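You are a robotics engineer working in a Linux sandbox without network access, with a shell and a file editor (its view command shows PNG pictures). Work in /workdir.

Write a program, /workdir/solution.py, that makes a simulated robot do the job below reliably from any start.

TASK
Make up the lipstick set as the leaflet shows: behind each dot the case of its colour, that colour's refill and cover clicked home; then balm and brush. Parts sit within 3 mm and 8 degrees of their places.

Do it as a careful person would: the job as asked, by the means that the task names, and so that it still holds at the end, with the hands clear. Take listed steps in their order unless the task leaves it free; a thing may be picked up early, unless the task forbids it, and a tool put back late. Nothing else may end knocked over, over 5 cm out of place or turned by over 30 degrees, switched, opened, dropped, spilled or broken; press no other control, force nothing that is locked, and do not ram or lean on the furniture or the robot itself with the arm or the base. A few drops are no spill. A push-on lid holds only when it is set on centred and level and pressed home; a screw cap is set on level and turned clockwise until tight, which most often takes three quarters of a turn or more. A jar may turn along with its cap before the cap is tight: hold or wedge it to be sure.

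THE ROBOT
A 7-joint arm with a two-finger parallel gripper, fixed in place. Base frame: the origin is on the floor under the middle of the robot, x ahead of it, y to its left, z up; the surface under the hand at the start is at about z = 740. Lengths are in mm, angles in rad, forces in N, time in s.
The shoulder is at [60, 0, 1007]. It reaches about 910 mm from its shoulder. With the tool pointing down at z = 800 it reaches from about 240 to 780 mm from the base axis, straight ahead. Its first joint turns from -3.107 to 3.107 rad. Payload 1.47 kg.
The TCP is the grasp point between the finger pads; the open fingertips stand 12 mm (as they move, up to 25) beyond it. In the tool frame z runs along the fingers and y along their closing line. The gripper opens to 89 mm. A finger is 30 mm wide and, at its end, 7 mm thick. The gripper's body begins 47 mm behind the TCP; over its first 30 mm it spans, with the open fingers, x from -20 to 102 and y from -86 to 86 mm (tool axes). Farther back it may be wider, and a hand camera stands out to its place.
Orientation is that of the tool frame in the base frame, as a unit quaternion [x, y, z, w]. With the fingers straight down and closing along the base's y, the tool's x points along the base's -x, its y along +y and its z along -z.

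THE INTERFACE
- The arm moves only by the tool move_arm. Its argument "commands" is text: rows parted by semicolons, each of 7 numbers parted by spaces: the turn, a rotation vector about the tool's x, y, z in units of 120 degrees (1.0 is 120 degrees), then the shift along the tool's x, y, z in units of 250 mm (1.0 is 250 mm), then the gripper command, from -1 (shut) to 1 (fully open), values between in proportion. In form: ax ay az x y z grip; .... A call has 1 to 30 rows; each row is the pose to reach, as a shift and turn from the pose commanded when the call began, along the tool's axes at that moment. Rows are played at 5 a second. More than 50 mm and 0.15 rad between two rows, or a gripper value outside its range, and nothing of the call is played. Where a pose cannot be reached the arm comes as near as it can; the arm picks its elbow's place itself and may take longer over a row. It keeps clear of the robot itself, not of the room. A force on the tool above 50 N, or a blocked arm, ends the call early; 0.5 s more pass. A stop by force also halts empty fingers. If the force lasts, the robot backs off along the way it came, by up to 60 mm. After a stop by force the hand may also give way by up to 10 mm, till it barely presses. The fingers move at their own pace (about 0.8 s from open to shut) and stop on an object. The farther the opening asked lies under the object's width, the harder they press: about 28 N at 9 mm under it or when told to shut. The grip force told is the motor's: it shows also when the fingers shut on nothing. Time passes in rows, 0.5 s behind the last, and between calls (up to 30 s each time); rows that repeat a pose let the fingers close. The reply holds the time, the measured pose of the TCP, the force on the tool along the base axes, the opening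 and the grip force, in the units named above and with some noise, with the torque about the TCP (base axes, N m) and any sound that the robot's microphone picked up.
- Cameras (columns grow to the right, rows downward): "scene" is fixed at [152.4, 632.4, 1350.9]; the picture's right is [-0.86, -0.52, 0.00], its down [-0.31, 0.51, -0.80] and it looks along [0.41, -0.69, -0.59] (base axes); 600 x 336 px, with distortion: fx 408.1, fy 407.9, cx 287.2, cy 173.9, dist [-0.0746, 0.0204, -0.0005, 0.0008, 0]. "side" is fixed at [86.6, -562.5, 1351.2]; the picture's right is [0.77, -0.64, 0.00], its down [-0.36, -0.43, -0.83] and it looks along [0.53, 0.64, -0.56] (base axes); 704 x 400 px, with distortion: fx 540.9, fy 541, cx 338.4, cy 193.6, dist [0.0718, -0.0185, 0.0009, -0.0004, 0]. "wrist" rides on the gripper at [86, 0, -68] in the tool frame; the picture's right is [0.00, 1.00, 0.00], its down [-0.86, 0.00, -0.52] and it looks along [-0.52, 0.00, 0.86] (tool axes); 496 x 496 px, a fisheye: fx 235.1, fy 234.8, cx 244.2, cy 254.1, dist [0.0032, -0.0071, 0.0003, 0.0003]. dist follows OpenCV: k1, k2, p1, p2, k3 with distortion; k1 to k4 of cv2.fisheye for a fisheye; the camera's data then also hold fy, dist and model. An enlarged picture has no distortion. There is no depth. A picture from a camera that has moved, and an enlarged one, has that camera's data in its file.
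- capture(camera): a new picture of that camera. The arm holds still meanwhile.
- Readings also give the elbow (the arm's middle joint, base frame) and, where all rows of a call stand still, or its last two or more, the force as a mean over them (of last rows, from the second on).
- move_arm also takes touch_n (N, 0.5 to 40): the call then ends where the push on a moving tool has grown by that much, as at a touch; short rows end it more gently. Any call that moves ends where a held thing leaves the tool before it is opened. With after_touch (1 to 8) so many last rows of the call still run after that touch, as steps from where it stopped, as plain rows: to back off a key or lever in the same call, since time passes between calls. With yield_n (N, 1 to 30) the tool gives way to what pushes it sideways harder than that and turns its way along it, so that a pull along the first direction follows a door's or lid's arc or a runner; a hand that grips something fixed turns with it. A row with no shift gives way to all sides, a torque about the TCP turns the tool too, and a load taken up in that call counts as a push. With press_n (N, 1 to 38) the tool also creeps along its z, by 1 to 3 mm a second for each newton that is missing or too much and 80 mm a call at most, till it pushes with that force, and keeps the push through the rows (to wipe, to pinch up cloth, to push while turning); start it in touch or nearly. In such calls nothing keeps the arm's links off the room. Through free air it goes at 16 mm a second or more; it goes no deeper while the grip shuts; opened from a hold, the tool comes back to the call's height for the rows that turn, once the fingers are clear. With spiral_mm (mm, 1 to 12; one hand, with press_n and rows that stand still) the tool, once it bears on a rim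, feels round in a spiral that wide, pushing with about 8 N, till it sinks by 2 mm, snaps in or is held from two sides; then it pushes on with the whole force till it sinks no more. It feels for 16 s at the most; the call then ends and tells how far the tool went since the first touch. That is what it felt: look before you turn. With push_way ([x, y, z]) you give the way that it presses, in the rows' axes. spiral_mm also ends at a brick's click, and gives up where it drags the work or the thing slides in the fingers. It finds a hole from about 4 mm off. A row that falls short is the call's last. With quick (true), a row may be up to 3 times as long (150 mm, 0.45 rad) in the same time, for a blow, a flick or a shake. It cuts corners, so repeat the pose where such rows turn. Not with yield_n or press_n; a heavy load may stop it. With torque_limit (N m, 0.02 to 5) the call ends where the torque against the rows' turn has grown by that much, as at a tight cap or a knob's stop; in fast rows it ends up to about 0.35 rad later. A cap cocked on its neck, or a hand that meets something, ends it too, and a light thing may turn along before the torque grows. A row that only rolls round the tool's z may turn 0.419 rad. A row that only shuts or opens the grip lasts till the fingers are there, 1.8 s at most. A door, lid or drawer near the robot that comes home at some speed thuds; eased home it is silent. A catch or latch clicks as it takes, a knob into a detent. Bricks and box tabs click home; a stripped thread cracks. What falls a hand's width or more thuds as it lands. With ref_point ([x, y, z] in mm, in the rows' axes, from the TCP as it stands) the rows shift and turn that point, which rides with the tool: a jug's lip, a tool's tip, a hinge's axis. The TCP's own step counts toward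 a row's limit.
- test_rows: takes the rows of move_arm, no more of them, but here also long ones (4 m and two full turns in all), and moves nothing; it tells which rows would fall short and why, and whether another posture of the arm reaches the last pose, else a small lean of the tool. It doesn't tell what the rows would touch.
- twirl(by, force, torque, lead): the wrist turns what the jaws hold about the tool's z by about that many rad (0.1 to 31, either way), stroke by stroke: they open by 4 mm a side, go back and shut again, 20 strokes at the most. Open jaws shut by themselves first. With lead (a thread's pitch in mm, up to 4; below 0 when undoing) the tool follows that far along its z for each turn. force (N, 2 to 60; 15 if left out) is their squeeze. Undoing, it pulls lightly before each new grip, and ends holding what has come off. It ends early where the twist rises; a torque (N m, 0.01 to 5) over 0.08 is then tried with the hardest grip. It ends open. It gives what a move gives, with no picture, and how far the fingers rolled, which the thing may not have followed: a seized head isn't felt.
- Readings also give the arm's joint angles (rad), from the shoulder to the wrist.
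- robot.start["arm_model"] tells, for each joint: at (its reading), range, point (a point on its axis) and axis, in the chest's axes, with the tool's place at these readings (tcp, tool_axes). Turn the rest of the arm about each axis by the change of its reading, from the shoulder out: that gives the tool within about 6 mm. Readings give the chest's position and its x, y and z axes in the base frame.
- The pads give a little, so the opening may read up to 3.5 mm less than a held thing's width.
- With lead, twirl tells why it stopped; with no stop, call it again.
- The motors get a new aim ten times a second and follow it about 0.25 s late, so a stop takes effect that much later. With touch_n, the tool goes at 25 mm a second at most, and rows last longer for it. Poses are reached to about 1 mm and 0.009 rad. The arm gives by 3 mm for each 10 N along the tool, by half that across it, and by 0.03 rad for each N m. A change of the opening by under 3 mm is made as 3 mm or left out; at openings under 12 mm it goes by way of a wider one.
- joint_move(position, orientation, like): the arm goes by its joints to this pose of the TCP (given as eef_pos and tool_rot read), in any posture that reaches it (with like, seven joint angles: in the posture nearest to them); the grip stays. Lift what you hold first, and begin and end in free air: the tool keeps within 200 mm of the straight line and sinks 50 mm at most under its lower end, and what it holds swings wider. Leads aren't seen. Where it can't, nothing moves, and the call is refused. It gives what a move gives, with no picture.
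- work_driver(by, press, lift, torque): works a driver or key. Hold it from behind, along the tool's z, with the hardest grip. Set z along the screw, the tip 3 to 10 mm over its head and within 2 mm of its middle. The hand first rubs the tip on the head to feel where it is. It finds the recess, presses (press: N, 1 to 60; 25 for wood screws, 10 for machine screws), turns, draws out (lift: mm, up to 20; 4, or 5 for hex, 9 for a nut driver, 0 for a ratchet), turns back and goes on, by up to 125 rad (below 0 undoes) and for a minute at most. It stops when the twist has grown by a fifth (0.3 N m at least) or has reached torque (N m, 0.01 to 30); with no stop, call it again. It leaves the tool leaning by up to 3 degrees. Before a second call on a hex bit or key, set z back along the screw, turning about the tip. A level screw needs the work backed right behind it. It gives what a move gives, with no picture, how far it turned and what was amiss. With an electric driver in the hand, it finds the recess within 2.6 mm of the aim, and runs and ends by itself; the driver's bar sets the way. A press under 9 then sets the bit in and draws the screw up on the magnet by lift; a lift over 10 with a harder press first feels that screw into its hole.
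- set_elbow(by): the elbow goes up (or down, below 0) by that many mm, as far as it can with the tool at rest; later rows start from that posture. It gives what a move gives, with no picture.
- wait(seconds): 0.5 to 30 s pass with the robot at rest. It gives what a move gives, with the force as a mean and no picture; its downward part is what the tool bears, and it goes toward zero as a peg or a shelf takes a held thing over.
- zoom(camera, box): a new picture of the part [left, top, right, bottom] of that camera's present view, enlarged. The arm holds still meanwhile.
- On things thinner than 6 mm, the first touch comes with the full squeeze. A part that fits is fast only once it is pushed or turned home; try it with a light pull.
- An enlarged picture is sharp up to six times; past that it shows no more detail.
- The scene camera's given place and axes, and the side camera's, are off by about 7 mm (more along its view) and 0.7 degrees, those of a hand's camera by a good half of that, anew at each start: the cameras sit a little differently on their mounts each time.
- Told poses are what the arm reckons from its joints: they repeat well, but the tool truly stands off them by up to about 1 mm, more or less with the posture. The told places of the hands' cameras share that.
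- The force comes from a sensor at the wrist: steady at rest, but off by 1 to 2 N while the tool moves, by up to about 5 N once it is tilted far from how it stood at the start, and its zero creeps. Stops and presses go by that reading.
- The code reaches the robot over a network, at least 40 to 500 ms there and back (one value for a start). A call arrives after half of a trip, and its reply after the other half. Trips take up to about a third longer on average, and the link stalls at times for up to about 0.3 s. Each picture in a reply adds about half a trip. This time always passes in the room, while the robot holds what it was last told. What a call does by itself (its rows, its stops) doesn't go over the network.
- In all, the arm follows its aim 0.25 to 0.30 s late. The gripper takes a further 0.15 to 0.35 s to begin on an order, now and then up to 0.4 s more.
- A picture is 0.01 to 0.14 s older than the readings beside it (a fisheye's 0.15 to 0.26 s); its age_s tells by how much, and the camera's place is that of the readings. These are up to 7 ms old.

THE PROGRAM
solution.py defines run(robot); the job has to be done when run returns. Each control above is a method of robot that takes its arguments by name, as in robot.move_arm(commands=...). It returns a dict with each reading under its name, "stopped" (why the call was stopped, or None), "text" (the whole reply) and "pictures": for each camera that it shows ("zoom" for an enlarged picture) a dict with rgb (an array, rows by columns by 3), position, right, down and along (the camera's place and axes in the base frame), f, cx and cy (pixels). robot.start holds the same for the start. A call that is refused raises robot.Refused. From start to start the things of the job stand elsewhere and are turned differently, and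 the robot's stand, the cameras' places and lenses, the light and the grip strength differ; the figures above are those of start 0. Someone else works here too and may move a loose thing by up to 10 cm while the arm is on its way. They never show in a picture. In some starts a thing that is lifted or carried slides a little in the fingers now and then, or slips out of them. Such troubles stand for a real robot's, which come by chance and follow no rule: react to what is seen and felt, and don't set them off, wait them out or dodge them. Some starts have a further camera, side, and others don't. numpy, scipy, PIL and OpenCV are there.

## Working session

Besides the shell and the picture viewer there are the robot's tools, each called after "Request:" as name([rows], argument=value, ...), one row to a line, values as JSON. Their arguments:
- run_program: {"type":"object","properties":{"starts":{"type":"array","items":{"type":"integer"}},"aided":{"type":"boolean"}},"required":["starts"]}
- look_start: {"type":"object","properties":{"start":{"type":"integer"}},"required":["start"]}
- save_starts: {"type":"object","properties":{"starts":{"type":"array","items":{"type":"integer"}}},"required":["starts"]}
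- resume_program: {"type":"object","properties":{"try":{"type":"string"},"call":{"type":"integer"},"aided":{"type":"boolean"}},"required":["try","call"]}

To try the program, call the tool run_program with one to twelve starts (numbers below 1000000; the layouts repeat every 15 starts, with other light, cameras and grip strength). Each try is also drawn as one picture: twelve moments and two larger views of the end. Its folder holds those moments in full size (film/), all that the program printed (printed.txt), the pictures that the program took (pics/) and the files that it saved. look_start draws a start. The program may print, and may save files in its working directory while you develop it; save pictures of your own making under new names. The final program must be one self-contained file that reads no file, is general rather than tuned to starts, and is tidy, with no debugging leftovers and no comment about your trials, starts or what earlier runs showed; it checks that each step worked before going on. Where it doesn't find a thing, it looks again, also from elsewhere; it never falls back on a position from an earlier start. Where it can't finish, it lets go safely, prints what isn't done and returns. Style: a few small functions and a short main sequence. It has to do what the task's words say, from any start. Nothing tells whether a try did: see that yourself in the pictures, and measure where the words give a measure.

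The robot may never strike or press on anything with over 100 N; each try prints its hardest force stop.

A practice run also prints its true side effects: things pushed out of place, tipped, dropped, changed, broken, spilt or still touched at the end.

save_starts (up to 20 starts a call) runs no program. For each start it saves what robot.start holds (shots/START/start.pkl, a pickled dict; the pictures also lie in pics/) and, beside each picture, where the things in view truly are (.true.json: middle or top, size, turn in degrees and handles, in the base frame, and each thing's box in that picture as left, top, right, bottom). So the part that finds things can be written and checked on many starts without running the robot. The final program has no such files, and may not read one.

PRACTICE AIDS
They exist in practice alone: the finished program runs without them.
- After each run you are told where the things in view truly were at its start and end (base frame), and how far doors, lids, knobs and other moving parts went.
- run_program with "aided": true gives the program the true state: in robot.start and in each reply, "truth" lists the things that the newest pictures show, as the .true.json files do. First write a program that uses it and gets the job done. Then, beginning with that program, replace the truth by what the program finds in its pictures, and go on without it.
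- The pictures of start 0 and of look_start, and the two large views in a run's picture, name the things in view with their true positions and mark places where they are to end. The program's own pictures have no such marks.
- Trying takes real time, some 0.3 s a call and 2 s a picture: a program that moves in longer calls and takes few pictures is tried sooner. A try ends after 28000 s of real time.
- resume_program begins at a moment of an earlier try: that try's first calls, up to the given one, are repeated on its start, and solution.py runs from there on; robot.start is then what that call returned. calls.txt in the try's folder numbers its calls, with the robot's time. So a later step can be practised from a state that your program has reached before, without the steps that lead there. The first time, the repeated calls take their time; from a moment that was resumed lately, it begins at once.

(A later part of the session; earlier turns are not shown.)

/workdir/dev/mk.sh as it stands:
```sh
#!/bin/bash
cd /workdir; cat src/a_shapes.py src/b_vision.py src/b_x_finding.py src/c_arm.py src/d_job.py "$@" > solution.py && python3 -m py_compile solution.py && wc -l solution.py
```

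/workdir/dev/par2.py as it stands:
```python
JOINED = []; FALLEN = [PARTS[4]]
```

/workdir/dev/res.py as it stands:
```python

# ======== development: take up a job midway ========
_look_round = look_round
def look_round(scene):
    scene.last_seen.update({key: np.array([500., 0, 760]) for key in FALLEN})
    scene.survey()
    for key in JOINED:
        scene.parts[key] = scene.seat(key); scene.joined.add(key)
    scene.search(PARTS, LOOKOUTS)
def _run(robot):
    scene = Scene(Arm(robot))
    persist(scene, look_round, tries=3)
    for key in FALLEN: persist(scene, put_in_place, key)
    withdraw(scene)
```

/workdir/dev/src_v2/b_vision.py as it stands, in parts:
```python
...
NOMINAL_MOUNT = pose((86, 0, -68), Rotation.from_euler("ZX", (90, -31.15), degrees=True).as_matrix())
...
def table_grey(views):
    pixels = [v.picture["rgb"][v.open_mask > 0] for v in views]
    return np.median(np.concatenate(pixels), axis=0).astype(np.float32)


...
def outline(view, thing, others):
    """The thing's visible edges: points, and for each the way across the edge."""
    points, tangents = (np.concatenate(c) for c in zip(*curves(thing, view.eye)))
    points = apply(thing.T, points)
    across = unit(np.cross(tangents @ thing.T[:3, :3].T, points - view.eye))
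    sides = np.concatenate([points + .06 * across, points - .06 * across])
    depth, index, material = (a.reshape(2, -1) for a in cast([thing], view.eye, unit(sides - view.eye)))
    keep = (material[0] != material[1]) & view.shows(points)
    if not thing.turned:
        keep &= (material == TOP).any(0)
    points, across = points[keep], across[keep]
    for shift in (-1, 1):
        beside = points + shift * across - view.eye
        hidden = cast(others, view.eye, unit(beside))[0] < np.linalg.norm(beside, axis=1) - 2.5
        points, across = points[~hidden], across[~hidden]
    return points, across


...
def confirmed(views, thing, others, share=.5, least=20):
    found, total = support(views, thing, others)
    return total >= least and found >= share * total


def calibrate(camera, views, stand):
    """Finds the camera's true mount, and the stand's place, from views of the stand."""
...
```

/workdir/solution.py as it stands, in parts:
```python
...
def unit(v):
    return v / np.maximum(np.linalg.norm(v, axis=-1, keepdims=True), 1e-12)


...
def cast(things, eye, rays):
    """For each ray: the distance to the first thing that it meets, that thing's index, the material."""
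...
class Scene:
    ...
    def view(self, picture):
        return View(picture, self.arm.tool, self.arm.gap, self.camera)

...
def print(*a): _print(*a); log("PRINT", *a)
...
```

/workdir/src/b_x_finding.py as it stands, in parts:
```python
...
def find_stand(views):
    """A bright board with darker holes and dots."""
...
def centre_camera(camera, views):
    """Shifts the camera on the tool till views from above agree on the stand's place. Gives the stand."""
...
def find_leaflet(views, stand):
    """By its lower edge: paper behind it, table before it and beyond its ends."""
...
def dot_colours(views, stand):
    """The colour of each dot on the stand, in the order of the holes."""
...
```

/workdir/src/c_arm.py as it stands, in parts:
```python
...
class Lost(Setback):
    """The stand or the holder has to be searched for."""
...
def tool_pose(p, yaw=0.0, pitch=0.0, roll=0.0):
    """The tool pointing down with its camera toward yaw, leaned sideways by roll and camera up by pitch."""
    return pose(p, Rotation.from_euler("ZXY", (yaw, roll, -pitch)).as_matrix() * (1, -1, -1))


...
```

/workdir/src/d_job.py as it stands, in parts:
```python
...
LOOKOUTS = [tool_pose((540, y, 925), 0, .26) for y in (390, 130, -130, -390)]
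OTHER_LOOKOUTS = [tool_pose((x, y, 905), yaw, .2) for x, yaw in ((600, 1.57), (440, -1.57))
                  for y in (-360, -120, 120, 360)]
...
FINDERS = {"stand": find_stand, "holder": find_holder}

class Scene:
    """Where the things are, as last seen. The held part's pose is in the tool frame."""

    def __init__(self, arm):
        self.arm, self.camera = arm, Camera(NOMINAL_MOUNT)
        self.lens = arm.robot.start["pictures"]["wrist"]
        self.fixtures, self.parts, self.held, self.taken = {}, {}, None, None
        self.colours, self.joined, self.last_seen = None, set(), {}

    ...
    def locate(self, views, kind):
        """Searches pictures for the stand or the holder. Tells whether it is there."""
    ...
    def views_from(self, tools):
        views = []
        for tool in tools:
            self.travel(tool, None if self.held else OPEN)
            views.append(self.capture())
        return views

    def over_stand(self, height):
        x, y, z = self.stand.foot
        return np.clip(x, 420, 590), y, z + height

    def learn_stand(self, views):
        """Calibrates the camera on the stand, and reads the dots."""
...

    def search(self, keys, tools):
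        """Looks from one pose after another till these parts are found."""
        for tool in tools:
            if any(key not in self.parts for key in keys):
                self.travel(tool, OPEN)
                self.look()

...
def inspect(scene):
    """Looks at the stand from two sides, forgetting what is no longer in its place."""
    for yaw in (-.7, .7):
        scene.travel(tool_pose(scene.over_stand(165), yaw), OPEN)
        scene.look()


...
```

```bash
cd /workdir; python3 - <<'E'
p='src/d_job.py'; s=open(p).read()
a=s.index('    def over_stand(self'); b=s.index('    def search(self')
s=s[:a]+'''    def learn_stand(self, views, stand):
        """Calibrates the camera on the stand, and reads the dots."""
        close = self.views_from([tool_pose(over(stand, 145), yaw) for yaw in (-1.4, 0, 1.4)])
        stand = centre_camera(self.camera, close)
        for _ in range(2):
            stand = stand and calibrate(self.camera, views + close, stand)
        if not stand or not all(confirmed([view], stand, [], .6) for view in close):
            self.camera.mount = NOMINAL_MOUNT
            raise Lost("the pictures of the stand do not agree")
        self.fixtures["stand"], self.colours = stand, dot_colours(views + close, stand)

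    def survey(self):
        """Looks over the whole table for the stand, the holder and the leaflet."""
        views = []
        for tools in (LOOKOUTS, OTHER_LOOKOUTS[4:]):
            views += self.views_from(tools)
            if self.camera.grey is None:
                self.camera.grey = table_grey(views)
            new_stand = not self.colours and find_stand(views)
            if new_stand:
                self.learn_stand(views, new_stand)
            stand_seen, holder_seen = (self.locate(views, kind) for kind in FINDERS)
            leaflet = stand_seen and find_leaflet(views, self.stand)
            if leaflet:
                self.fixtures["leaflet"] = leaflet
            if leaflet and holder_seen:
                return
        if not stand_seen:
            raise Lost("the stand is not to be seen")

'''+s[b:]
s=s.replace('''class Scene:''','''def place_over(stand, height):
    """A place within easy reach from which to look at the stand."""
    x, y, z = stand.foot
    return np.clip(x, 420, 590), y, z + height


class Scene:''')
s=s.replace("tool_pose(over(stand, 145), yaw)","tool_pose(place_over(stand, 145), yaw)").replace("scene.over_stand(165)","place_over(scene.stand, 165)")
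open(p,'w').write(s)
E
grep -n "over_stand" src/* dev/*.py; awk 'length>120{print FILENAME": "FNR}' src/*.py; dev/mk.sh dev/log.py dev/par2.py dev/res.py
```

```text
dev/final_v1.py:1336:    def over_stand(self, height):
dev/final_v1.py:1342:        views = views + self.views_from([tool_pose(self.over_stand(145), yaw) for yaw in (-1.4, 0, 1.4)])
dev/final_v1.py:1684:        scene.travel(tool_pose(scene.over_stand(165), yaw), OPEN)
1855 solution.py
```

Request:
resume_program(try="032_start130", call=210, aided=true)

```text
start 130: the program ran to its end; ended at 566 s after 127 calls; force stops 0; side effects: none; picture: runs/034_start130/film.png
truly, at the start (base frame, mm): lipstick stand middle [634.0, 73.0, 755.0], turned 130.0 degrees; red lipstick case middle [517.0, 284.0, 760.0], turned -99.0 degrees; pink lipstick case middle [491.0, 125.0, 760.0], turned -99.0 degrees; orange lipstick case middle [531.0, 327.0, 760.0], turned -93.0 degrees; purple lipstick case middle [591.0, 219.0, 760.0], turned 142.0 degrees; lip brush middle [648.0, -319.0, 795.0], turned -98.0 degrees; lip balm pot middle [452.0, 46.0, 758.0], turned -9.0 degrees; red lipstick refill middle [667.0, -170.0, 775.0], turned -98.0 degrees; red lipstick cover middle [642.0, 277.0, 750.0], turned -17.0 degrees; pink lipstick refill middle [654.0, -269.0, 775.0], turned -98.0 degrees; pink lipstick cover middle [578.0, 280.0, 762.0], turned -83.0 degrees; orange lipstick refill middle [674.0, -120.0, 775.0], turned -98.0 degrees; orange lipstick cover middle [719.0, 241.0, 762.0], turned -93.0 degrees; purple lipstick refill middle [661.0, -220.0, 775.0], turned -98.0 degrees; purple lipstick cover middle [650.0, 370.0, 750.0], turned 9.0 degrees
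truly, at the end (base frame, mm): lipstick stand middle [633.0, 73.0, 755.0], turned 130.0 degrees; red lipstick case middle [693.0, 25.0, 772.0], turned -145.0 degrees; pink lipstick case middle [660.0, 63.0, 772.0], turned -128.0 degrees; orange lipstick case middle [628.0, 101.0, 772.0], turned -18.0 degrees; purple lipstick case middle [596.0, 139.0, 772.0], turned -170.0 degrees; lip brush middle [648.0, -319.0, 795.0], turned -98.0 degrees; lip balm pot middle [452.0, 46.0, 758.0], turned -9.0 degrees; red lipstick refill middle [667.0, -170.0, 775.0], turned -98.0 degrees; red lipstick cover middle [642.0, 277.0, 750.0], turned -17.0 degrees; pink lipstick refill middle [654.0, -269.0, 775.0], turned -98.0 degrees; pink lipstick cover middle [578.0, 280.0, 762.0], turned -83.0 degrees; orange lipstick refill middle [674.0, -120.0, 775.0], turned -98.0 degrees; orange lipstick cover middle [719.0, 241.0, 762.0], turned -93.0 degrees; purple lipstick refill middle [596.0, 139.0, 803.0], turned -111.0 degrees; purple lipstick cover middle [650.0, 370.0, 750.0], turned 9.0 degrees; refill holder middle [661.0, -220.0, 752.0], turned -98.0 degrees
c39 no grip reaches the purple refill
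c51 no grip reaches the purple refill
clock 566 cpu 63 views 48
```

```bash
cd /workdir; rm -rf dev/src_v3; cp -r src dev/src_v3; dev/mk.sh; cp solution.py dev/final_v3.py; python3 - <<'E'
import ast,re,collections
s=open('/workdir/solution.py').read(); t=ast.parse(s)
words=collections.Counter(re.findall(r'\w+',s))
names=[n.name for n in ast.walk(t) if isinstance(n,(ast.FunctionDef,ast.ClassDef))]
names+=[x.id for n in t.body if isinstance(n,ast.Assign) for x in ast.walk(n) if isinstance(x,ast.Name) and isinstance(x.ctx,ast.Store)]
names+=[a.asname or a.name for n in t.body if isinstance(n,(ast.Import,ast.ImportFrom)) for a in n.names]
print('unused',[n for n in set(names) if words[n]<2])
for f in ast.walk(t):
    if isinstance(f,ast.FunctionDef):
        st={x.id for x in ast.walk(f) if isinstance(x,ast.Name) and isinstance(x.ctx,ast.Store)}|{a.arg for a in f.args.args}
        ld={x.id for x in ast.walk(f) if isinstance(x,ast.Name) and isinstance(x.ctx,ast.Load)}
        if st-ld-{'_','self'}: print(f.name,st-ld-{'_','self'})
print('longest',sorted((f.end_lineno-f.lineno+1,f.name) for f in ast.walk(t) if isinstance(f,ast.FunctionDef))[-4:], max(map(len,s.splitlines())))
print(re.findall(r'.*(?:open\(|truth|pickle|TEST|debug|print\().*',s)); print('triple blank',s.count('\n\n\n\n'))
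E
```

```text
1773 solution.py
unused ['run']
outline {'index', 'depth'}
leanings {'things'}
longest [(20, 'carry'), (20, 'enter'), (20, 'take'), (22, 'sightings')] 118
['    print(f"Giving up for now: {trouble}")', '    print("Not done: " + ", ".join(names) if left else "The set is made up.")']
triple blank 0
```

```bash
cd /workdir; python3 - <<'E'
p='src/b_vision.py'; s=open(p).read()
old="    depth, index, material = (a.reshape(2, -1) for a in cast([thing], view.eye, unit(sides - view.eye)))\n"
assert old in s
s=s.replace(old,"    material = cast([thing], view.eye, unit(sides - view.eye))[2].reshape(2, -1)\n"); open(p,'w').write(s)
E
dev/mk.sh; cp solution.py dev/final_v3.py; md5sum solution.py
```

```text
1773 solution.py
51650640135e4d749286b4e2df35c331  solution.py
```

Request:
run_program(starts=[3000,4201,5402,6603,7804,9005,10206,11407,12608,13809])

```text
start 3000: the program ran to its end; ended at 793 s after 445 calls; force stops 0; side effects: none; picture: runs/035_start3000/film.png
truly, at the start (base frame, mm): lipstick stand middle [530.0, 31.0, 755.0], turned 160.0 degrees; red lipstick case middle [626.0, 161.0, 760.0], turned -65.0 degrees; pink lipstick case middle [534.0, 150.0, 760.0], turned -81.0 degrees; orange lipstick case middle [536.0, 300.0, 760.0], turned -88.0 degrees; purple lipstick case middle [698.0, 86.0, 760.0], turned 172.0 degrees; lip brush middle [569.0, -335.0, 795.0], turned -75.0 degrees; lip balm pot middle [692.0, 24.0, 758.0], turned -62.0 degrees; red lipstick refill middle [531.0, -189.0, 775.0], turned -75.0 degrees; red lipstick cover middle [659.0, 206.0, 750.0], turned -1.0 degrees; pink lipstick refill middle [556.0, -286.0, 775.0], turned -75.0 degrees; pink lipstick cover middle [585.0, 273.0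, 762.0], turned -98.0 degrees; orange lipstick refill middle [647.0, -146.0, 748.0], turned 49.0 degrees; orange lipstick cover middle [565.0, 193.0, 762.0], turned -115.0 degrees; purple lipstick refill middle [544.0, -238.0, 775.0], turned -75.0 degrees; purple lipstick cover middle [575.0, 352.0, 750.0], turned -14.0 degrees; refill holder middle [544.0, -238.0, 752.0], turned -75.0 degrees
truly, at the end (base frame, mm): lipstick stand middle [530.0, 31.0, 755.0], turned 160.0 degrees; red lipstick case middle [606.0, 19.0, 772.0], turned -79.0 degrees; pink lipstick case middle [559.0, 36.0, 772.0], turned -96.0 degrees; orange lipstick case middle [511.0, 53.0, 772.0], turned -118.0 degrees; purple lipstick case middle [464.0, 69.0, 772.0], turned 173.0 degrees; lip brush middle [568.0, -14.0, 802.0], turned 15.0 degrees; lip balm pot middle [474.0, 22.0, 770.0], turned -167.0 degrees; red lipstick refill middle [606.0, 19.0, 803.0], turned -60.0 degrees; red lipstick cover middle [606.0, 19.0, 815.0], turned 89.0 degrees; pink lipstick refill middle [559.0, 36.0, 803.0], turned -15.0 degrees; pink lipstick cover middle [559.0, 36.0, 815.0], turned -128.0 degrees; orange lipstick refill middle [511.0, 53.0, 803.0], turned 90.0 degrees; orange lipstick cover middle [511.0, 53.0, 815.0], turned -130.0 degrees; purple lipstick refill middle [464.0, 69.0, 803.0], turned -30.0 degrees; purple lipstick cover middle [464.0, 69.0, 815.0], turned 104.0 degrees; refill holder middle [543.0, -238.0, 752.0], turned -75.0 degrees
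The set is made up.

start 4201: the program ran to its end; ended at 832 s after 493 calls; force stops 0; side effects: none; picture: runs/035_start4201/film.png
truly, at the start (base frame, mm): lipstick stand middle [458.0, -12.0, 755.0], turned 97.0 degrees; red lipstick case middle [561.0, 323.0, 760.0], turned -64.0 degrees; pink lipstick case middle [441.0, 192.0, 760.0], turned 122.0 degrees; orange lipstick case middle [456.0, 323.0, 760.0], turned -81.0 degrees; purple lipstick case middle [522.0, 243.0, 760.0], turned 134.0 degrees; lip brush middle [609.0, -276.0, 795.0], turned -104.0 degrees; lip balm pot middle [635.0, 50.0, 758.0], turned 105.0 degrees; red lipstick refill middle [644.0, -131.0, 775.0], turned -104.0 degrees; red lipstick cover middle [565.0, 172.0, 750.0], turned 99.0 degrees; pink lipstick refill middle [615.0, -414.0, 748.0], turned -67.0 degrees; pink lipstick cover middle [604.0, 283.0, 762.0], turned -106.0 degrees; orange lipstick refill middle [656.0, -82.0, 775.0], turned -104.0 degrees; orange lipstick cover middle [638.0, 132.0, 750.0], turned -177.0 degrees; purple lipstick refill middle [632.0, -179.0, 775.0], turned -104.0 degrees; purple lipstick cover middle [667.0, 349.0, 762.0], turned -74.0 degrees
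truly, at the end (base frame, mm): lipstick stand middle [458.0, -12.0, 755.0], turned 97.0 degrees; red lipstick case middle [482.0, -85.0, 772.0], turned -139.0 degrees; pink lipstick case middle [476.0, -35.0, 772.0], turned 48.0 degrees; orange lipstick case middle [469.0, 15.0, 772.0], turned -171.0 degrees; purple lipstick case middle [463.0, 64.0, 772.0], turned 119.0 degrees; lip brush middle [435.0, -66.0, 802.0], turned -72.0 degrees; lip balm pot middle [424.0, 34.0, 770.0], turned 105.0 degrees; red lipstick refill middle [482.0, -85.0, 803.0], turned -133.0 degrees; red lipstick cover middle [482.0, -85.0, 815.0], turned 165.0 degrees; pink lipstick refill middle [476.0, -35.0, 803.0], turned -135.0 degrees; pink lipstick cover middle [476.0, -35.0, 815.0], turned 179.0 degrees; orange lipstick refill middle [469.0, 15.0, 803.0], turned -179.0 degrees; orange lipstick cover middle [469.0, 15.0, 815.0], turned -149.0 degrees; purple lipstick refill middle [463.0, 64.0, 803.0], turned -21.0 degrees; purple lipstick cover middle [463.0, 64.0, 815.0], turned -134.0 degrees; refill holder middle [632.0, -179.0, 752.0], turned -104.0 degrees
The set is made up.

start 5402: the program ran to its end; ended at 676 s after 438 calls; force stops 0; side effects: none; picture: runs/035_start5402/film.png
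truly, at the start (base frame, mm): lipstick stand middle [587.0, 92.0, 755.0], turned -14.0 degrees; red lipstick case middle [576.0, 282.0, 760.0], turned -119.0 degrees; pink lipstick case middle [613.0, 203.0, 760.0], turned 91.0 degrees; orange lipstick case middle [579.0, 359.0, 760.0], turned -115.0 degrees; purple lipstick case middle [529.0, 291.0, 760.0], turned -54.0 degrees; lip brush middle [683.0, -353.0, 795.0], turned -111.0 degrees; lip balm pot middle [491.0, -191.0, 758.0], turned 101.0 degrees; red lipstick refill middle [737.0, -212.0, 775.0], turned -111.0 degrees; red lipstick cover middle [713.0, 259.0, 762.0], turned -98.0 degrees; pink lipstick refill middle [701.0, -306.0, 775.0], turned -111.0 degrees; pink lipstick cover middle [653.0, 307.0, 762.0], turned -125.0 degrees; orange lipstick refill middle [755.0, -166.0, 775.0], turned -111.0 degrees; orange lipstick cover middle [729.0, 184.0, 762.0], turned -94.0 degrees; purple lipstick refill middle [719.0, -259.0, 775.0], turned -111.0 degrees; purple lipstick cover middle [691.0, 411.0, 750.0], turned 71.0 degrees; refill holder middle [719.0, -259.0, 752.0], turned -111.0 degrees
truly, at the end (base frame, mm): lipstick stand middle [587.0, 92.0, 755.0], turned -14.0 degrees; red lipstick case middle [511.0, 96.0, 772.0], turned -134.0 degrees; pink lipstick case middle [560.0, 84.0, 772.0], turned 91.0 degrees; orange lipstick case middle [609.0, 72.0, 772.0], turned -130.0 degrees; purple lipstick case middle [656.0, 60.0, 772.0], turned -69.0 degrees; lip brush middle [546.0, 133.0, 802.0], turned -6.0 degrees; lip balm pot middle [642.0, 107.0, 770.0], turned -154.0 degrees; red lipstick refill middle [511.0, 96.0, 803.0], turned -82.0 degrees; red lipstick cover middle [511.0,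 96.0, 815.0], turned -99.0 degrees; pink lipstick refill middle [560.0, 84.0, 803.0], turned -21.0 degrees; pink lipstick cover middle [560.0, 84.0, 815.0], turned -141.0 degrees; orange lipstick refill middle [609.0, 72.0, 803.0], turned -80.0 degrees; orange lipstick cover middle [609.0, 72.0, 815.0], turned -94.0 degrees; purple lipstick refill middle [656.0, 60.0, 803.0], turned -96.0 degrees; purple lipstick cover middle [656.0, 60.0, 815.0], turned 53.0 degrees
The set is made up.

start 6603: the program ran to its end; ended at 762 s after 454 calls; force stops 0; side effects: none; picture: runs/035_start6603/film.png
truly, at the start (base frame, mm): lipstick stand middle [451.0, 17.0, 755.0], turned -15.0 degrees; red lipstick case middle [491.0, 280.0, 760.0], turned -85.0 degrees; pink lipstick case middle [607.0, 30.0, 760.0], turned -52.0 degrees; orange lipstick case middle [426.0, 316.0, 760.0], turned -59.0 degrees; purple lipstick case middle [429.0, 193.0, 760.0], turned -99.0 degrees; lip brush middle [448.0, -349.0, 795.0], turned -105.0 degrees; lip balm pot middle [663.0, -307.0, 758.0], turned -160.0 degrees; red lipstick refill middle [486.0, -204.0, 775.0], turned -105.0 degrees; red lipstick cover middle [506.0, 188.0, 750.0], turned 154.0 degrees; pink lipstick refill middle [461.0, -300.0, 775.0], turned -105.0 degrees; pink lipstick cover middle [555.0, 256.0, 762.0], turned -108.0 degrees; orange lipstick refill middle [621.0, -43.0, 748.0], turned 2.0 degrees; orange lipstick cover middle [591.0, 203.0, 762.0], turned -83.0 degrees; purple lipstick refill middle [474.0, -252.0, 775.0], turned -105.0 degrees; purple lipstick cover middle [743.0, 322.0, 762.0], turned -109.0 degrees; refill holder middle [474.0, -252.0, 752.0], turned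 -105.0 degrees
truly, at the end (base frame, mm): lipstick stand middle [451.0, 17.0, 755.0], turned -15.0 degrees; red lipstick case middle [375.0, 22.0, 772.0], turned -115.0 degrees; pink lipstick case middle [423.0, 9.0, 772.0], turned -51.0 degrees; orange lipstick case middle [472.0, -4.0, 772.0], turned -104.0 degrees; purple lipstick case middle [520.0, -16.0, 772.0], turned -130.0 degrees; lip brush middle [411.0, 58.0, 802.0], turned 16.0 degrees; lip balm pot middle [507.0, 31.0, 770.0], turned -55.0 degrees; red lipstick refill middle [375.0, 22.0, 803.0], turned -75.0 degrees; red lipstick cover middle [375.0, 22.0, 815.0], turned 104.0 degrees; pink lipstick refill middle [423.0, 9.0, 803.0], turned -165.0 degrees; pink lipstick cover middle [423.0, 9.0, 815.0], turned -137.0 degrees; orange lipstick refill middle [472.0, -4.0, 803.0], turned -135.0 degrees; orange lipstick cover middle [472.0, -4.0, 815.0], turned -98.0 degrees; purple lipstick refill middle [520.0, -16.0, 803.0], turned -31.0 degrees; purple lipstick cover middle [520.0, -16.0, 815.0], turned 176.0 degrees; refill holder middle [473.0, -252.0, 752.0], turned -105.0 degrees
The set is made up.

start 7804: the program ran to its end; ended at 537 s after 362 calls; force stops 0; side effects: none; picture: runs/035_start7804/film.png
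truly, at the start (base frame, mm): lipstick stand middle [499.0, 4.0, 755.0], turned 166.0 degrees; red lipstick case middle [512.0, 229.0, 760.0], turned -74.0 degrees; pink lipstick case middle [647.0, 11.0, 760.0], turned -99.0 degrees; orange lipstick case middle [474.0, 185.0, 760.0], turned -95.0 degrees; purple lipstick case middle [599.0, 175.0, 760.0], turned -94.0 degrees; lip brush middle [615.0, -370.0, 795.0], turned -94.0 degrees; lip balm pot middle [495.0, -228.0, 758.0], turned 120.0 degrees; red lipstick refill middle [625.0, -220.0, 775.0], turned -94.0 degrees; red lipstick cover middle [679.0, 54.0, 762.0], turned -85.0 degrees; pink lipstick refill middle [618.0, -320.0, 775.0], turned -94.0 degrees; pink lipstick cover middle [688.0, 234.0, 762.0], turned -129.0 degrees; orange lipstick refill middle [629.0, -170.0, 775.0], turned -94.0 degrees; orange lipstick cover middle [639.0, 135.0, 762.0], turned -101.0 degrees; purple lipstick refill middle [622.0, -270.0, 775.0], turned -94.0 degrees; purple lipstick cover middle [569.0, 312.0, 762.0], turned -98.0 degrees; refill holder middle [622.0, -270.0, 752.0], turned -94.0 degrees
truly, at the end (base frame, mm): lipstick stand middle [499.0, 4.0, 755.0], turned 166.0 degrees; red lipstick case middle [576.0, 1.0, 772.0], turned -104.0 degrees; pink lipstick case middle [527.0, 13.0, 772.0], turned -99.0 degrees; orange lipstick case middle [479.0, 24.0, 772.0], turned -125.0 degrees; purple lipstick case middle [430.0, 36.0, 772.0], turned -108.0 degrees; lip brush middle [541.0, -36.0, 802.0], turned 11.0 degrees; lip balm pot middle [444.0, -11.0, 770.0], turned 44.0 degrees; red lipstick refill middle [576.0, 1.0, 803.0], turned -79.0 degrees; red lipstick cover middle [576.0, 1.0, 815.0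], turned -115.0 degrees; pink lipstick refill middle [527.0, 13.0, 803.0], turned -154.0 degrees; pink lipstick cover middle [527.0, 13.0, 815.0], turned -143.0 degrees; orange lipstick refill middle [479.0, 24.0, 803.0], turned -34.0 degrees; orange lipstick cover middle [479.0, 24.0, 815.0], turned -116.0 degrees; purple lipstick refill middle [430.0, 36.0, 803.0], turned -34.0 degrees; purple lipstick cover middle [430.0, 36.0, 815.0], turned -128.0 degrees; refill holder middle [621.0, -270.0, 752.0], turned -94.0 degrees
The set is made up.

start 9005: the program ran to its end; ended at 668 s after 393 calls; force stops 0; side effects: none; picture: runs/035_start9005/film.png
truly, at the start (base frame, mm): lipstick stand middle [522.0, -114.0, 755.0], turned -167.0 degrees; red lipstick case middle [448.0, 128.0, 760.0], turned -44.0 degrees; pink lipstick case middle [560.0, -7.0, 760.0], turned -98.0 degrees; orange lipstick case middle [536.0, 204.0, 760.0], turned -83.0 degrees; purple lipstick case middle [502.0, 129.0, 760.0], turned -79.0 degrees; lip brush middle [562.0, -469.0, 795.0], turned -102.0 degrees; lip balm pot middle [433.0, 51.0, 758.0], turned 50.0 degrees; red lipstick refill middle [593.0, -322.0, 775.0], turned -102.0 degrees; red lipstick cover middle [529.0, 45.0, 762.0], turned -107.0 degrees; pink lipstick refill middle [573.0, -420.0, 775.0], turned -102.0 degrees; pink lipstick cover middle [564.0, 118.0, 762.0], turned -71.0 degrees; orange lipstick refill middle [603.0, -273.0, 775.0], turned -102.0 degrees; orange lipstick cover middle [644.0, 38.0, 750.0], turned -113.0 degrees; purple lipstick refill middle [583.0, -371.0, 775.0], turned -102.0 degrees; purple lipstick cover middle [572.0, 260.0, 762.0], turned -115.0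 degrees; leaflet middle [799.0, -177.0, 873.0], turned -94.0 degrees
truly, at the end (base frame, mm): lipstick stand middle [522.0, -114.0, 755.0], turned -167.0 degrees; red lipstick case middle [593.0, -84.0, 772.0], turned -74.0 degrees; pink lipstick case middle [544.0, -95.0, 772.0], turned -68.0 degrees; orange lipstick case middle [495.0, -106.0, 772.0], turned -123.0 degrees; purple lipstick case middle [446.0, -117.0, 772.0], turned -109.0 degrees; lip brush middle [578.0, -132.0, 802.0], turned -132.0 degrees; lip balm pot middle [480.0, -153.0, 770.0], turned -40.0 degrees; red lipstick refill middle [593.0, -84.0, 803.0], turned -88.0 degrees; red lipstick cover middle [593.0, -84.0, 815.0], turned -121.0 degrees; pink lipstick refill middle [544.0, -95.0, 803.0], turned -27.0 degrees; pink lipstick cover middle [544.0, -95.0, 815.0], turned -100.0 degrees; orange lipstick refill middle [495.0, -106.0, 803.0], turned -56.0 degrees; orange lipstick cover middle [495.0, -106.0, 815.0], turned -75.0 degrees; purple lipstick refill middle [446.0, -117.0, 803.0], turned -57.0 degrees; purple lipstick cover middle [446.0, -117.0, 815.0], turned -156.0 degrees; leaflet middle [799.0, -177.0, 873.0], turned -94.0 degrees
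The set is made up.

start 10206: the program ran to its end; ended at 709 s after 451 calls; force stops 0; side effects: none; picture: runs/035_start10206/film.png
truly, at the start (base frame, mm): lipstick stand middle [552.0, -47.0, 755.0], turned -57.0 degrees; red lipstick case middle [483.0, 129.0, 760.0], turned -99.0 degrees; pink lipstick case middle [537.0, 151.0, 760.0], turned -121.0 degrees; orange lipstick case middle [463.0, 282.0, 760.0], turned -71.0 degrees; purple lipstick case middle [625.0, 126.0, 760.0], turned -60.0 degrees; lip brush middle [688.0, -408.0, 795.0], turned -93.0 degrees; lip balm pot middle [692.0, -14.0, 758.0], turned 107.0 degrees; red lipstick refill middle [696.0, -258.0, 775.0], turned -93.0 degrees; red lipstick cover middle [718.0, 208.0, 762.0], turned -90.0 degrees; pink lipstick refill middle [721.0, -500.0, 748.0], turned 161.0 degrees; pink lipstick cover middle [562.0, 277.0, 762.0], turned -121.0 degrees; orange lipstick refill middle [699.0, -209.0, 775.0], turned -93.0 degrees; orange lipstick cover middle [735.0, 87.0, 762.0], turned -101.0 degrees; purple lipstick refill middle [694.0, -308.0, 775.0], turned -93.0 degrees; purple lipstick cover middle [644.0, 288.0, 762.0], turned -120.0 degrees
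truly, at the end (base frame, mm): lipstick stand middle [552.0, -47.0, 755.0], turned -57.0 degrees; red lipstick case middle [500.0, 9.0, 772.0], turned -138.0 degrees; pink lipstick case middle [527.0, -34.0, 772.0], turned -166.0 degrees; orange lipstick case middle [554.0, -76.0, 772.0], turned -132.0 degrees; purple lipstick case middle [581.0, -118.0, 772.0], turned -90.0 degrees; lip brush middle [550.0, 11.0, 802.0], turned -176.0 degrees; lip balm pot middle [603.0, -73.0, 770.0], turned 137.0 degrees; red lipstick refill middle [500.0, 9.0, 803.0], turned -93.0 degrees; red lipstick cover middle [500.0, 9.0, 815.0], turned -135.0 degrees; pink lipstick refill middle [527.0, -34.0, 803.0], turned -141.0 degrees; pink lipstick cover middle [527.0, -34.0, 815.0], turned 180.0 degrees; orange lipstick refill middle [554.0, -76.0, 803.0], turned -48.0 degrees; orange lipstick cover middle [554.0, -76.0, 815.0], turned -131.0 degrees; purple lipstick refill middle [581.0, -118.0, 803.0], turned -48.0 degrees; purple lipstick cover middle [581.0, -118.0, 815.0], turned -159.0 degrees
The set is made up.

start 11407: the program ran to its end; ended at 740 s after 404 calls; force stops 0; side effects: none; picture: runs/035_start11407/film.png
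truly, at the start (base frame, mm): lipstick stand middle [408.0, -135.0, 755.0], turned -89.0 degrees; red lipstick case middle [490.0, 386.0, 760.0], turned -77.0 degrees; pink lipstick case middle [466.0, 167.0, 760.0], turned -86.0 degrees; orange lipstick case middle [611.0, 417.0, 760.0], turned -98.0 degrees; purple lipstick case middle [687.0, 234.0, 760.0], turned -98.0 degrees; lip brush middle [617.0, -167.0, 795.0], turned -68.0 degrees; lip balm pot middle [514.0, -257.0, 758.0], turned 156.0 degrees; red lipstick refill middle [561.0, -28.0, 775.0], turned -68.0 degrees; red lipstick cover middle [637.0, 331.0, 762.0], turned -70.0 degrees; pink lipstick refill middle [599.0, -121.0, 775.0], turned -68.0 degrees; pink lipstick cover middle [697.0, 342.0, 762.0], turned -101.0 degrees; orange lipstick refill middle [543.0, 18.0, 775.0], turned -68.0 degrees; orange lipstick cover middle [525.0, 243.0, 750.0], turned -148.0 degrees; purple lipstick refill middle [580.0, -75.0, 775.0], turned -68.0 degrees; purple lipstick cover middle [561.0, 455.0, 762.0], turned -109.0 degrees; refill holder middle [580.0, -75.0, 752.0], turned -68.0 degrees
truly, at the end (base frame, mm): lipstick stand middle [408.0, -135.0, 755.0], turned -89.0 degrees; red lipstick case middle [393.0, -60.0, 772.0], turned 178.0 degrees; pink lipstick case middle [394.0, -110.0, 772.0], turned -162.0 degrees; orange lipstick case middle [395.0, -160.0, 772.0], turned 171.0 degrees; purple lipstick case middle [396.0, -211.0, 772.0], turned -143.0 degrees; lip brush middle [437.0, -85.0, 802.0], turned -55.0 degrees; lip balm pot middle [438.0, -185.0, 770.0], turned -173.0 degrees; red lipstick refill middle [393.0, -60.0, 803.0], turned -131.0 degrees; red lipstick cover middle [393.0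, -60.0, 815.0], turned -163.0 degrees; pink lipstick refill middle [394.0, -110.0, 803.0], turned -53.0 degrees; pink lipstick cover middle [394.0, -110.0, 815.0], turned -176.0 degrees; orange lipstick refill middle [395.0, -160.0, 803.0], turned -83.0 degrees; orange lipstick cover middle [395.0, -160.0, 815.0], turned -178.0 degrees; purple lipstick refill middle [396.0, -211.0, 803.0], turned -68.0 degrees; purple lipstick cover middle [396.0, -211.0, 815.0], turned 176.0 degrees; refill holder middle [580.0, -75.0, 752.0], turned -68.0 degrees
The set is made up.

start 12608: the program ran to its end; ended at 928 s after 479 calls; force stops 0; side effects: none; picture: runs/035_start12608/film.png
truly, at the start (base frame, mm): lipstick stand middle [447.0, -128.0, 755.0], turned 112.0 degrees; red lipstick case middle [493.0, 208.0, 760.0], turned -58.0 degrees; pink lipstick case middle [400.0, 23.0, 760.0], turned 125.0 degrees; orange lipstick case middle [403.0, 247.0, 760.0], turned -91.0 degrees; purple lipstick case middle [626.0, 13.0, 760.0], turned -87.0 degrees; lip brush middle [616.0, -483.0, 795.0], turned -68.0 degrees; lip balm pot middle [745.0, -299.0, 758.0], turned 36.0 degrees; red lipstick refill middle [559.0, -344.0, 775.0], turned -68.0 degrees; red lipstick cover middle [545.0, 102.0, 762.0], turned -103.0 degrees; pink lipstick refill middle [597.0, -437.0, 775.0], turned -68.0 degrees; pink lipstick cover middle [565.0, 210.0, 762.0], turned -51.0 degrees; orange lipstick refill middle [633.0, -161.0, 748.0], turned -119.0 degrees; orange lipstick cover middle [634.0, -68.0, 750.0], turned -13.0 degrees; purple lipstick refill middle [578.0, -391.0, 775.0], turned -68.0 degrees; purple lipstick cover middle [615.0, 236.0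, 762.0], turned -86.0 degrees; refill holder middle [578.0, -391.0, 752.0], turned -68.0 degrees
truly, at the end (base frame, mm): lipstick stand middle [447.0, -128.0, 755.0], turned 112.0 degrees; red lipstick case middle [489.0, -192.0, 772.0], turned -117.0 degrees; pink lipstick case middle [470.0, -146.0, 772.0], turned 96.0 degrees; orange lipstick case middle [451.0, -99.0, 772.0], turned -151.0 degrees; purple lipstick case middle [432.0, -52.0, 772.0], turned -102.0 degrees; lip brush middle [438.0, -185.0, 802.0], turned -8.0 degrees; lip balm pot middle [403.0, -92.0, 770.0], turned 96.0 degrees; red lipstick refill middle [489.0, -192.0, 803.0], turned -67.0 degrees; red lipstick cover middle [489.0, -192.0, 815.0], turned -147.0 degrees; pink lipstick refill middle [470.0, -146.0, 803.0], turned -38.0 degrees; pink lipstick cover middle [470.0, -146.0, 815.0], turned -110.0 degrees; orange lipstick refill middle [451.0, -99.0, 803.0], turned -107.0 degrees; orange lipstick cover middle [451.0, -99.0, 815.0], turned -122.0 degrees; purple lipstick refill middle [432.0, -52.0, 803.0], turned -52.0 degrees; purple lipstick cover middle [432.0, -52.0, 815.0], turned -131.0 degrees; leaflet middle [794.0, 11.0, 873.0], turned -90.0 degrees
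The set is made up.

start 13809: the program ran to its end; ended at 708 s after 429 calls; force stops 0; side effects: none; picture: runs/035_start13809/film.png
truly, at the start (base frame, mm): lipstick stand middle [566.0, -97.0, 755.0], turned -152.0 degrees; red lipstick case middle [481.0, 152.0, 760.0], turned -111.0 degrees; pink lipstick case middle [510.0, 68.0, 760.0], turned -93.0 degrees; orange lipstick case middle [530.0, 129.0, 760.0], turned -93.0 degrees; purple lipstick case middle [558.0, 32.0, 760.0], turned 22.0 degrees; lip brush middle [570.0, -490.0, 795.0], turned -110.0 degrees; lip balm pot middle [428.0, -340.0, 758.0], turned 13.0 degrees; red lipstick refill middle [620.0, -349.0, 775.0], turned -110.0 degrees; red lipstick cover middle [617.0, 120.0, 762.0], turned -119.0 degrees; pink lipstick refill middle [586.0, -443.0, 775.0], turned -110.0 degrees; pink lipstick cover middle [752.0, 184.0, 762.0], turned -87.0 degrees; orange lipstick refill middle [568.0, -226.0, 748.0], turned 175.0 degrees; orange lipstick cover middle [666.0, 79.0, 762.0], turned -128.0 degrees; purple lipstick refill middle [603.0, -396.0, 775.0], turned -110.0 degrees; purple lipstick cover middle [599.0, 174.0, 750.0], turned -20.0 degrees; refill holder middle [603.0, -396.0, 752.0], turned -110.0 degrees
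truly, at the end (base frame, mm): lipstick stand middle [566.0, -97.0, 755.0], turned -152.0 degrees; red lipstick case middle [626.0, -50.0, 772.0], turned -125.0 degrees; pink lipstick case middle [582.0, -73.0, 772.0], turned -108.0 degrees; orange lipstick case middle [538.0, -97.0, 772.0], turned -107.0 degrees; purple lipstick case middle [494.0, -121.0, 772.0], turned 7.0 degrees; lip brush middle [624.0, -100.0, 802.0], turned -125.0 degrees; lip balm pot middle [536.0, -145.0, 770.0], turned -3.0 degrees; red lipstick refill middle [626.0, -50.0, 803.0], turned -80.0 degrees; red lipstick cover middle [626.0, -50.0, 815.0], turned -134.0 degrees; pink lipstick refill middle [582.0, -73.0, 803.0], turned -170.0 degrees; pink lipstick cover middle [582.0, -73.0, 815.0], turned -102.0 degrees; orange lipstick refill middle [538.0, -97.0, 803.0], turned -104.0 degrees; orange lipstick cover middle [538.0, -97.0, 815.0], turned -129.0 degrees; purple lipstick refill middle [494.0, -121.0, 803.0], turned -49.0 degrees; purple lipstick cover middle [494.0, -121.0, 815.0], turned 91.0 degrees
The set is made up.
```

Request:
run_program(starts=[15010,16211,17412,18613,19814])

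```text
start 15010: the program ran to its end; ended at 646 s after 426 calls; force stops 0; side effects: none; picture: runs/036_start15010/film.png
truly, at the start (base frame, mm): lipstick stand middle [634.0, 73.0, 755.0], turned 130.0 degrees; red lipstick case middle [517.0, 284.0, 760.0], turned -99.0 degrees; pink lipstick case middle [491.0, 125.0, 760.0], turned -99.0 degrees; orange lipstick case middle [531.0, 327.0, 760.0], turned -93.0 degrees; purple lipstick case middle [591.0, 219.0, 760.0], turned 142.0 degrees; lip brush middle [648.0, -319.0, 795.0], turned -98.0 degrees; lip balm pot middle [452.0, 46.0, 758.0], turned -9.0 degrees; red lipstick refill middle [667.0, -170.0, 775.0], turned -98.0 degrees; red lipstick cover middle [642.0, 277.0, 750.0], turned -17.0 degrees; pink lipstick refill middle [654.0, -269.0, 775.0], turned -98.0 degrees; pink lipstick cover middle [578.0, 280.0, 762.0], turned -83.0 degrees; orange lipstick refill middle [674.0, -120.0, 775.0], turned -98.0 degrees; orange lipstick cover middle [719.0, 241.0, 762.0], turned -93.0 degrees; purple lipstick refill middle [661.0, -220.0, 775.0], turned -98.0 degrees; purple lipstick cover middle [650.0, 370.0, 750.0], turned 9.0 degrees; refill holder middle [661.0, -220.0, 752.0], turned -98.0 degrees
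truly, at the end (base frame, mm): lipstick stand middle [634.0, 73.0, 755.0], turned 130.0 degrees; red lipstick case middle [693.0, 25.0, 772.0], turned -144.0 degrees; pink lipstick case middle [661.0, 63.0, 772.0], turned -128.0 degrees; orange lipstick case middle [629.0, 101.0, 772.0], turned -168.0 degrees; purple lipstick case middle [597.0, 140.0, 772.0], turned -158.0 degrees; lip brush middle [643.0, 15.0, 802.0], turned -38.0 degrees; lip balm pot middle [580.0, 94.0, 770.0], turned 20.0 degrees; red lipstick refill middle [693.0, 25.0, 803.0], turned -97.0 degrees; red lipstick cover middle [693.0, 25.0, 815.0], turned 90.0 degrees; pink lipstick refill middle [661.0, 63.0, 803.0], turned -162.0 degrees; pink lipstick cover middle [661.0, 63.0, 815.0], turned -127.0 degrees; orange lipstick refill middle [629.0, 101.0, 803.0], turned -52.0 degrees; orange lipstick cover middle [629.0, 101.0, 815.0], turned -138.0 degrees; purple lipstick refill middle [597.0, 140.0, 803.0], turned -22.0 degrees; purple lipstick cover middle [597.0, 140.0, 815.0], turned 78.0 degrees; refill holder middle [660.0, -219.0, 752.0], turned -97.0 degrees
The set is made up.

start 16211: the program ran to its end; ended at 682 s after 415 calls; force stops 0; side effects: none; picture: runs/036_start16211/film.png
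truly, at the start (base frame, mm): lipstick stand middle [434.0, 33.0, 755.0], turned 12.0 degrees; red lipstick case middle [534.0, 335.0, 760.0], turned -53.0 degrees; pink lipstick case middle [520.0, 205.0, 760.0], turned -91.0 degrees; orange lipstick case middle [421.0, 309.0, 760.0], turned -126.0 degrees; purple lipstick case middle [460.0, 153.0, 760.0], turned -76.0 degrees; lip brush middle [576.0, -326.0, 795.0], turned -82.0 degrees; lip balm pot middle [709.0, -376.0, 758.0], turned -176.0 degrees; red lipstick refill middle [555.0, -177.0, 775.0], turned -82.0 degrees; red lipstick cover middle [615.0, 277.0, 762.0], turned -106.0 degrees; pink lipstick refill middle [569.0, -276.0, 775.0], turned -82.0 degrees; pink lipstick cover middle [600.0, 322.0, 762.0], turned -86.0 degrees; orange lipstick refill middle [548.0, -128.0, 775.0], turned -82.0 degrees; orange lipstick cover middle [580.0, 135.0, 750.0], turned 110.0 degrees; purple lipstick refill middle [562.0, -227.0, 775.0], turned -82.0 degrees; purple lipstick cover middle [634.0, 381.0, 762.0], turned -103.0 degrees; refill holder middle [562.0, -227.0, 752.0], turned -82.0 degrees
truly, at the end (base frame, mm): lipstick stand middle [434.0, 33.0, 755.0], turned 12.0 degrees; red lipstick case middle [363.0, 4.0, 772.0], turned -82.0 degrees; pink lipstick case middle [412.0, 14.0, 772.0], turned -121.0 degrees; orange lipstick case middle [461.0, 24.0, 772.0], turned -170.0 degrees; purple lipstick case middle [510.0, 34.0, 772.0], turned -89.0 degrees; lip brush middle [379.0, 52.0, 802.0], turned 36.0 degrees; lip balm pot middle [477.0, 70.0, 770.0], turned 139.0 degrees; red lipstick refill middle [363.0, 4.0, 803.0], turned -67.0 degrees; red lipstick cover middle [363.0, 4.0, 815.0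], turned -136.0 degrees; pink lipstick refill middle [412.0, 14.0, 803.0], turned -7.0 degrees; pink lipstick cover middle [412.0, 14.0, 815.0], turned -161.0 degrees; orange lipstick refill middle [461.0, 24.0, 803.0], turned -37.0 degrees; orange lipstick cover middle [461.0, 24.0, 815.0], turned 106.0 degrees; purple lipstick refill middle [510.0, 34.0, 803.0], turned -37.0 degrees; purple lipstick cover middle [510.0, 34.0, 815.0], turned -133.0 degrees; refill holder middle [561.0, -226.0, 752.0], turned -82.0 degrees
The set is made up.

start 17412: the program ran to its end; ended at 603 s after 396 calls; force stops 0; side effects: none; picture: runs/036_start17412/film.png
truly, at the start (base frame, mm): lipstick stand middle [496.0, 7.0, 755.0], turned -4.0 degrees; red lipstick case middle [470.0, 348.0, 760.0], turned -76.0 degrees; pink lipstick case middle [529.0, 161.0, 760.0], turned -115.0 degrees; orange lipstick case middle [456.0, 307.0, 760.0], turned -84.0 degrees; purple lipstick case middle [578.0, 208.0, 760.0], turned 113.0 degrees; lip brush middle [490.0, -289.0, 795.0], turned -124.0 degrees; lip balm pot middle [443.0, 113.0, 758.0], turned -32.0 degrees; red lipstick refill middle [574.0, -164.0, 775.0], turned -124.0 degrees; red lipstick cover middle [698.0, 171.0, 762.0], turned -59.0 degrees; pink lipstick refill middle [518.0, -247.0, 775.0], turned -124.0 degrees; pink lipstick cover middle [661.0, 270.0, 750.0], turned 65.0 degrees; orange lipstick refill middle [602.0, -123.0, 775.0], turned -124.0 degrees; orange lipstick cover middle [603.0, 118.0, 762.0], turned -97.0 degrees; purple lipstick refill middle [546.0, -206.0, 775.0], turned -124.0 degrees; purple lipstick cover middle [630.0, 325.0, 762.0], turned -51.0 degrees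; refill holder middle [546.0, -206.0, 752.0], turned -124.0 degrees
truly, at the end (base frame, mm): lipstick stand middle [496.0, 7.0, 755.0], turned -4.0 degrees; red lipstick case middle [420.0, -1.0, 772.0], turned -122.0 degrees; pink lipstick case middle [470.0, -5.0, 772.0], turned -130.0 degrees; orange lipstick case middle [521.0, -9.0, 772.0], turned -144.0 degrees; purple lipstick case middle [570.0, -13.0, 772.0], turned 99.0 degrees; lip brush middle [448.0, 41.0, 802.0], turned -20.0 degrees; lip balm pot middle [549.0, 32.0, 770.0], turned 12.0 degrees; red lipstick refill middle [420.0, -1.0, 803.0], turned -109.0 degrees; red lipstick cover middle [420.0, -1.0, 815.0], turned -89.0 degrees; pink lipstick refill middle [470.0, -5.0, 803.0], turned -145.0 degrees; pink lipstick cover middle [470.0, -5.0, 815.0], turned -105.0 degrees; orange lipstick refill middle [521.0, -9.0, 803.0], turned -139.0 degrees; orange lipstick cover middle [521.0, -9.0, 815.0], turned -112.0 degrees; purple lipstick refill middle [570.0, -13.0, 803.0], turned -139.0 degrees; purple lipstick cover middle [570.0, -13.0, 815.0], turned -80.0 degrees; refill holder middle [546.0, -206.0, 752.0], turned -124.0 degrees
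The set is made up.

start 18613: the program ran to its end; ended at 778 s after 466 calls; force stops 0; side effects: none; picture: runs/036_start18613/film.png
truly, at the start (base frame, mm): lipstick stand middle [458.0, -10.0, 755.0], turned 173.0 degrees; red lipstick case middle [492.0, 174.0, 760.0], turned -79.0 degrees; pink lipstick case middle [566.0, 95.0, 760.0], turned -94.0 degrees; orange lipstick case middle [549.0, 352.0, 760.0], turned -94.0 degrees; purple lipstick case middle [411.0, 214.0, 760.0], turned -56.0 degrees; lip brush middle [667.0, -403.0, 795.0], turned -76.0 degrees; lip balm pot middle [416.0, -218.0, 758.0], turned 38.0 degrees; red lipstick refill middle [630.0, -258.0, 775.0], turned -76.0 degrees; red lipstick cover middle [618.0, 218.0, 762.0], turned -61.0 degrees; pink lipstick refill middle [666.0, -469.0, 748.0], turned -128.0 degrees; pink lipstick cover middle [494.0, 294.0, 762.0], turned -56.0 degrees; orange lipstick refill middle [618.0, -209.0, 775.0], turned -76.0 degrees; orange lipstick cover middle [636.0, 99.0, 762.0], turned -118.0 degrees; purple lipstick refill middle [643.0, -306.0, 775.0], turned -76.0 degrees; purple lipstick cover middle [663.0, 374.0, 750.0], turned 6.0 degrees; refill holder middle [643.0, -306.0, 752.0], turned -76.0 degrees
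truly, at the end (base frame, mm): lipstick stand middle [458.0, -10.0, 755.0], turned 173.0 degrees; red lipstick case middle [534.0, -6.0, 772.0], turned -110.0 degrees; pink lipstick case middle [485.0, 0.0, 772.0], turned -108.0 degrees; orange lipstick case middle [434.0, 7.0, 772.0], turned -125.0 degrees; purple lipstick case middle [385.0, 12.0, 772.0], turned -85.0 degrees; lip brush middle [503.0, -46.0, 802.0], turned -1.0 degrees; lip balm pot middle [405.0, -33.0, 770.0], turned -22.0 degrees; red lipstick refill middle [534.0, -6.0, 803.0], turned -46.0 degrees; red lipstick cover middle [534.0, -6.0, 815.0], turned -76.0 degrees; pink lipstick refill middle [485.0, 0.0, 803.0], turned 72.0 degrees; pink lipstick cover middle [485.0, 0.0, 815.0], turned -85.0 degrees; orange lipstick refill middle [434.0, 7.0, 803.0], turned -46.0 degrees; orange lipstick cover middle [434.0, 7.0, 815.0], turned -135.0 degrees; purple lipstick refill middle [385.0, 12.0, 803.0], turned -46.0 degrees; purple lipstick cover middle [385.0, 12.0, 815.0], turned 76.0 degrees; leaflet middle [833.0, 87.0, 873.0], turned -81.0 degrees
The set is made up.

start 19814: the program ran to its end; ended at 781 s after 481 calls; force stops 0; side effects: none; picture: runs/036_start19814/film.png
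truly, at the start (base frame, mm): lipstick stand middle [418.0, 59.0, 755.0], turned -114.0 degrees; red lipstick case middle [588.0, 158.0, 760.0], turned -11.0 degrees; pink lipstick case middle [536.0, -33.0, 760.0], turned -89.0 degrees; orange lipstick case middle [465.0, 221.0, 760.0], turned 89.0 degrees; purple lipstick case middle [576.0, 110.0, 760.0], turned 10.0 degrees; lip brush middle [650.0, -493.0, 795.0], turned -93.0 degrees; lip balm pot middle [512.0, -259.0, 758.0], turned 100.0 degrees; red lipstick refill middle [657.0, -343.0, 775.0], turned -93.0 degrees; red lipstick cover middle [570.0, 55.0, 750.0], turned 105.0 degrees; pink lipstick refill middle [652.0, -443.0, 775.0], turned -93.0 degrees; pink lipstick cover middle [708.0, 111.0, 762.0], turned -105.0 degrees; orange lipstick refill middle [623.0, -172.0, 748.0], turned -19.0 degrees; orange lipstick cover middle [706.0, -60.0, 762.0], turned -62.0 degrees; purple lipstick refill middle [655.0, -393.0, 775.0], turned -93.0 degrees; purple lipstick cover middle [644.0, 147.0, 762.0], turned -89.0 degrees
truly, at the end (base frame, mm): lipstick stand middle [418.0, 59.0, 755.0], turned -114.0 degrees; red lipstick case middle [436.0, 133.0, 772.0], turned 5.0 degrees; pink lipstick case middle [416.0, 88.0, 772.0], turned -59.0 degrees; orange lipstick case middle [395.0, 42.0, 772.0], turned 90.0 degrees; purple lipstick case middle [375.0, -3.0, 772.0], turned -49.0 degrees; lip brush middle [465.0, 93.0, 802.0], turned 40.0 degrees; lip balm pot middle [423.0, 2.0, 770.0], turned 100.0 degrees; red lipstick refill middle [436.0, 133.0, 803.0], turned -33.0 degrees; red lipstick cover middle [436.0, 133.0, 815.0], turned 160.0 degrees; pink lipstick refill middle [416.0, 88.0, 803.0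], turned 12.0 degrees; pink lipstick cover middle [416.0, 88.0, 815.0], turned -105.0 degrees; orange lipstick refill middle [395.0, 42.0, 803.0], turned -18.0 degrees; orange lipstick cover middle [395.0, 42.0, 815.0], turned 13.0 degrees; purple lipstick refill middle [375.0, -3.0, 803.0], turned -33.0 degrees; purple lipstick cover middle [375.0, -3.0, 815.0], turned 101.0 degrees; leaflet middle [855.0, 2.0, 873.0], turned -93.0 degrees
The set is made up.
```

```bash
cd /workdir; md5sum solution.py; ls runs/035_start3000 runs/035_start3000/film; for r in runs/035_* runs/036_*; do echo "$r waits $(grep -c ' wait' $r/calls.txt) $(tr '\n' ' ' < $r/printed.txt | cut -c1-80)"; done
```

```text
51650640135e4d749286b4e2df35c331  solution.py
runs/035_start3000:
calls.txt
film
film.png
pics
printed.txt
solution.py

runs/035_start3000/film:
00_0s.png
01_25s.png
02_68s.png
03_98s.png
04_143s.png
05_183s.png
06_255s.png
07_322s.png
08_445s.png
09_557s.png
10_729s.png
11_793s.png
runs/035_start10206 waits 0 The set is made up. 
runs/035_start11407 waits 0 The set is made up. 
runs/035_start12608 waits 1 The set is made up. 
runs/035_start13809 waits 0 The set is made up. 
runs/035_start3000 waits 0 The set is made up. 
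runs/035_start4201 waits 1 The set is made up. 
runs/035_start5402 waits 0 The set is made up. 
runs/035_start6603 waits 0 The set is made up. 
runs/035_start7804 waits 0 The set is made up. 
runs/035_start9005 waits 0 The set is made up. 
runs/036_start15010 waits 0 The set is made up. 
runs/036_start16211 waits 1 The set is made up. 
runs/036_start17412 waits 0 The set is made up. 
runs/036_start18613 waits 1 The set is made up. 
runs/036_start19814 waits 1 The set is made up. 
```

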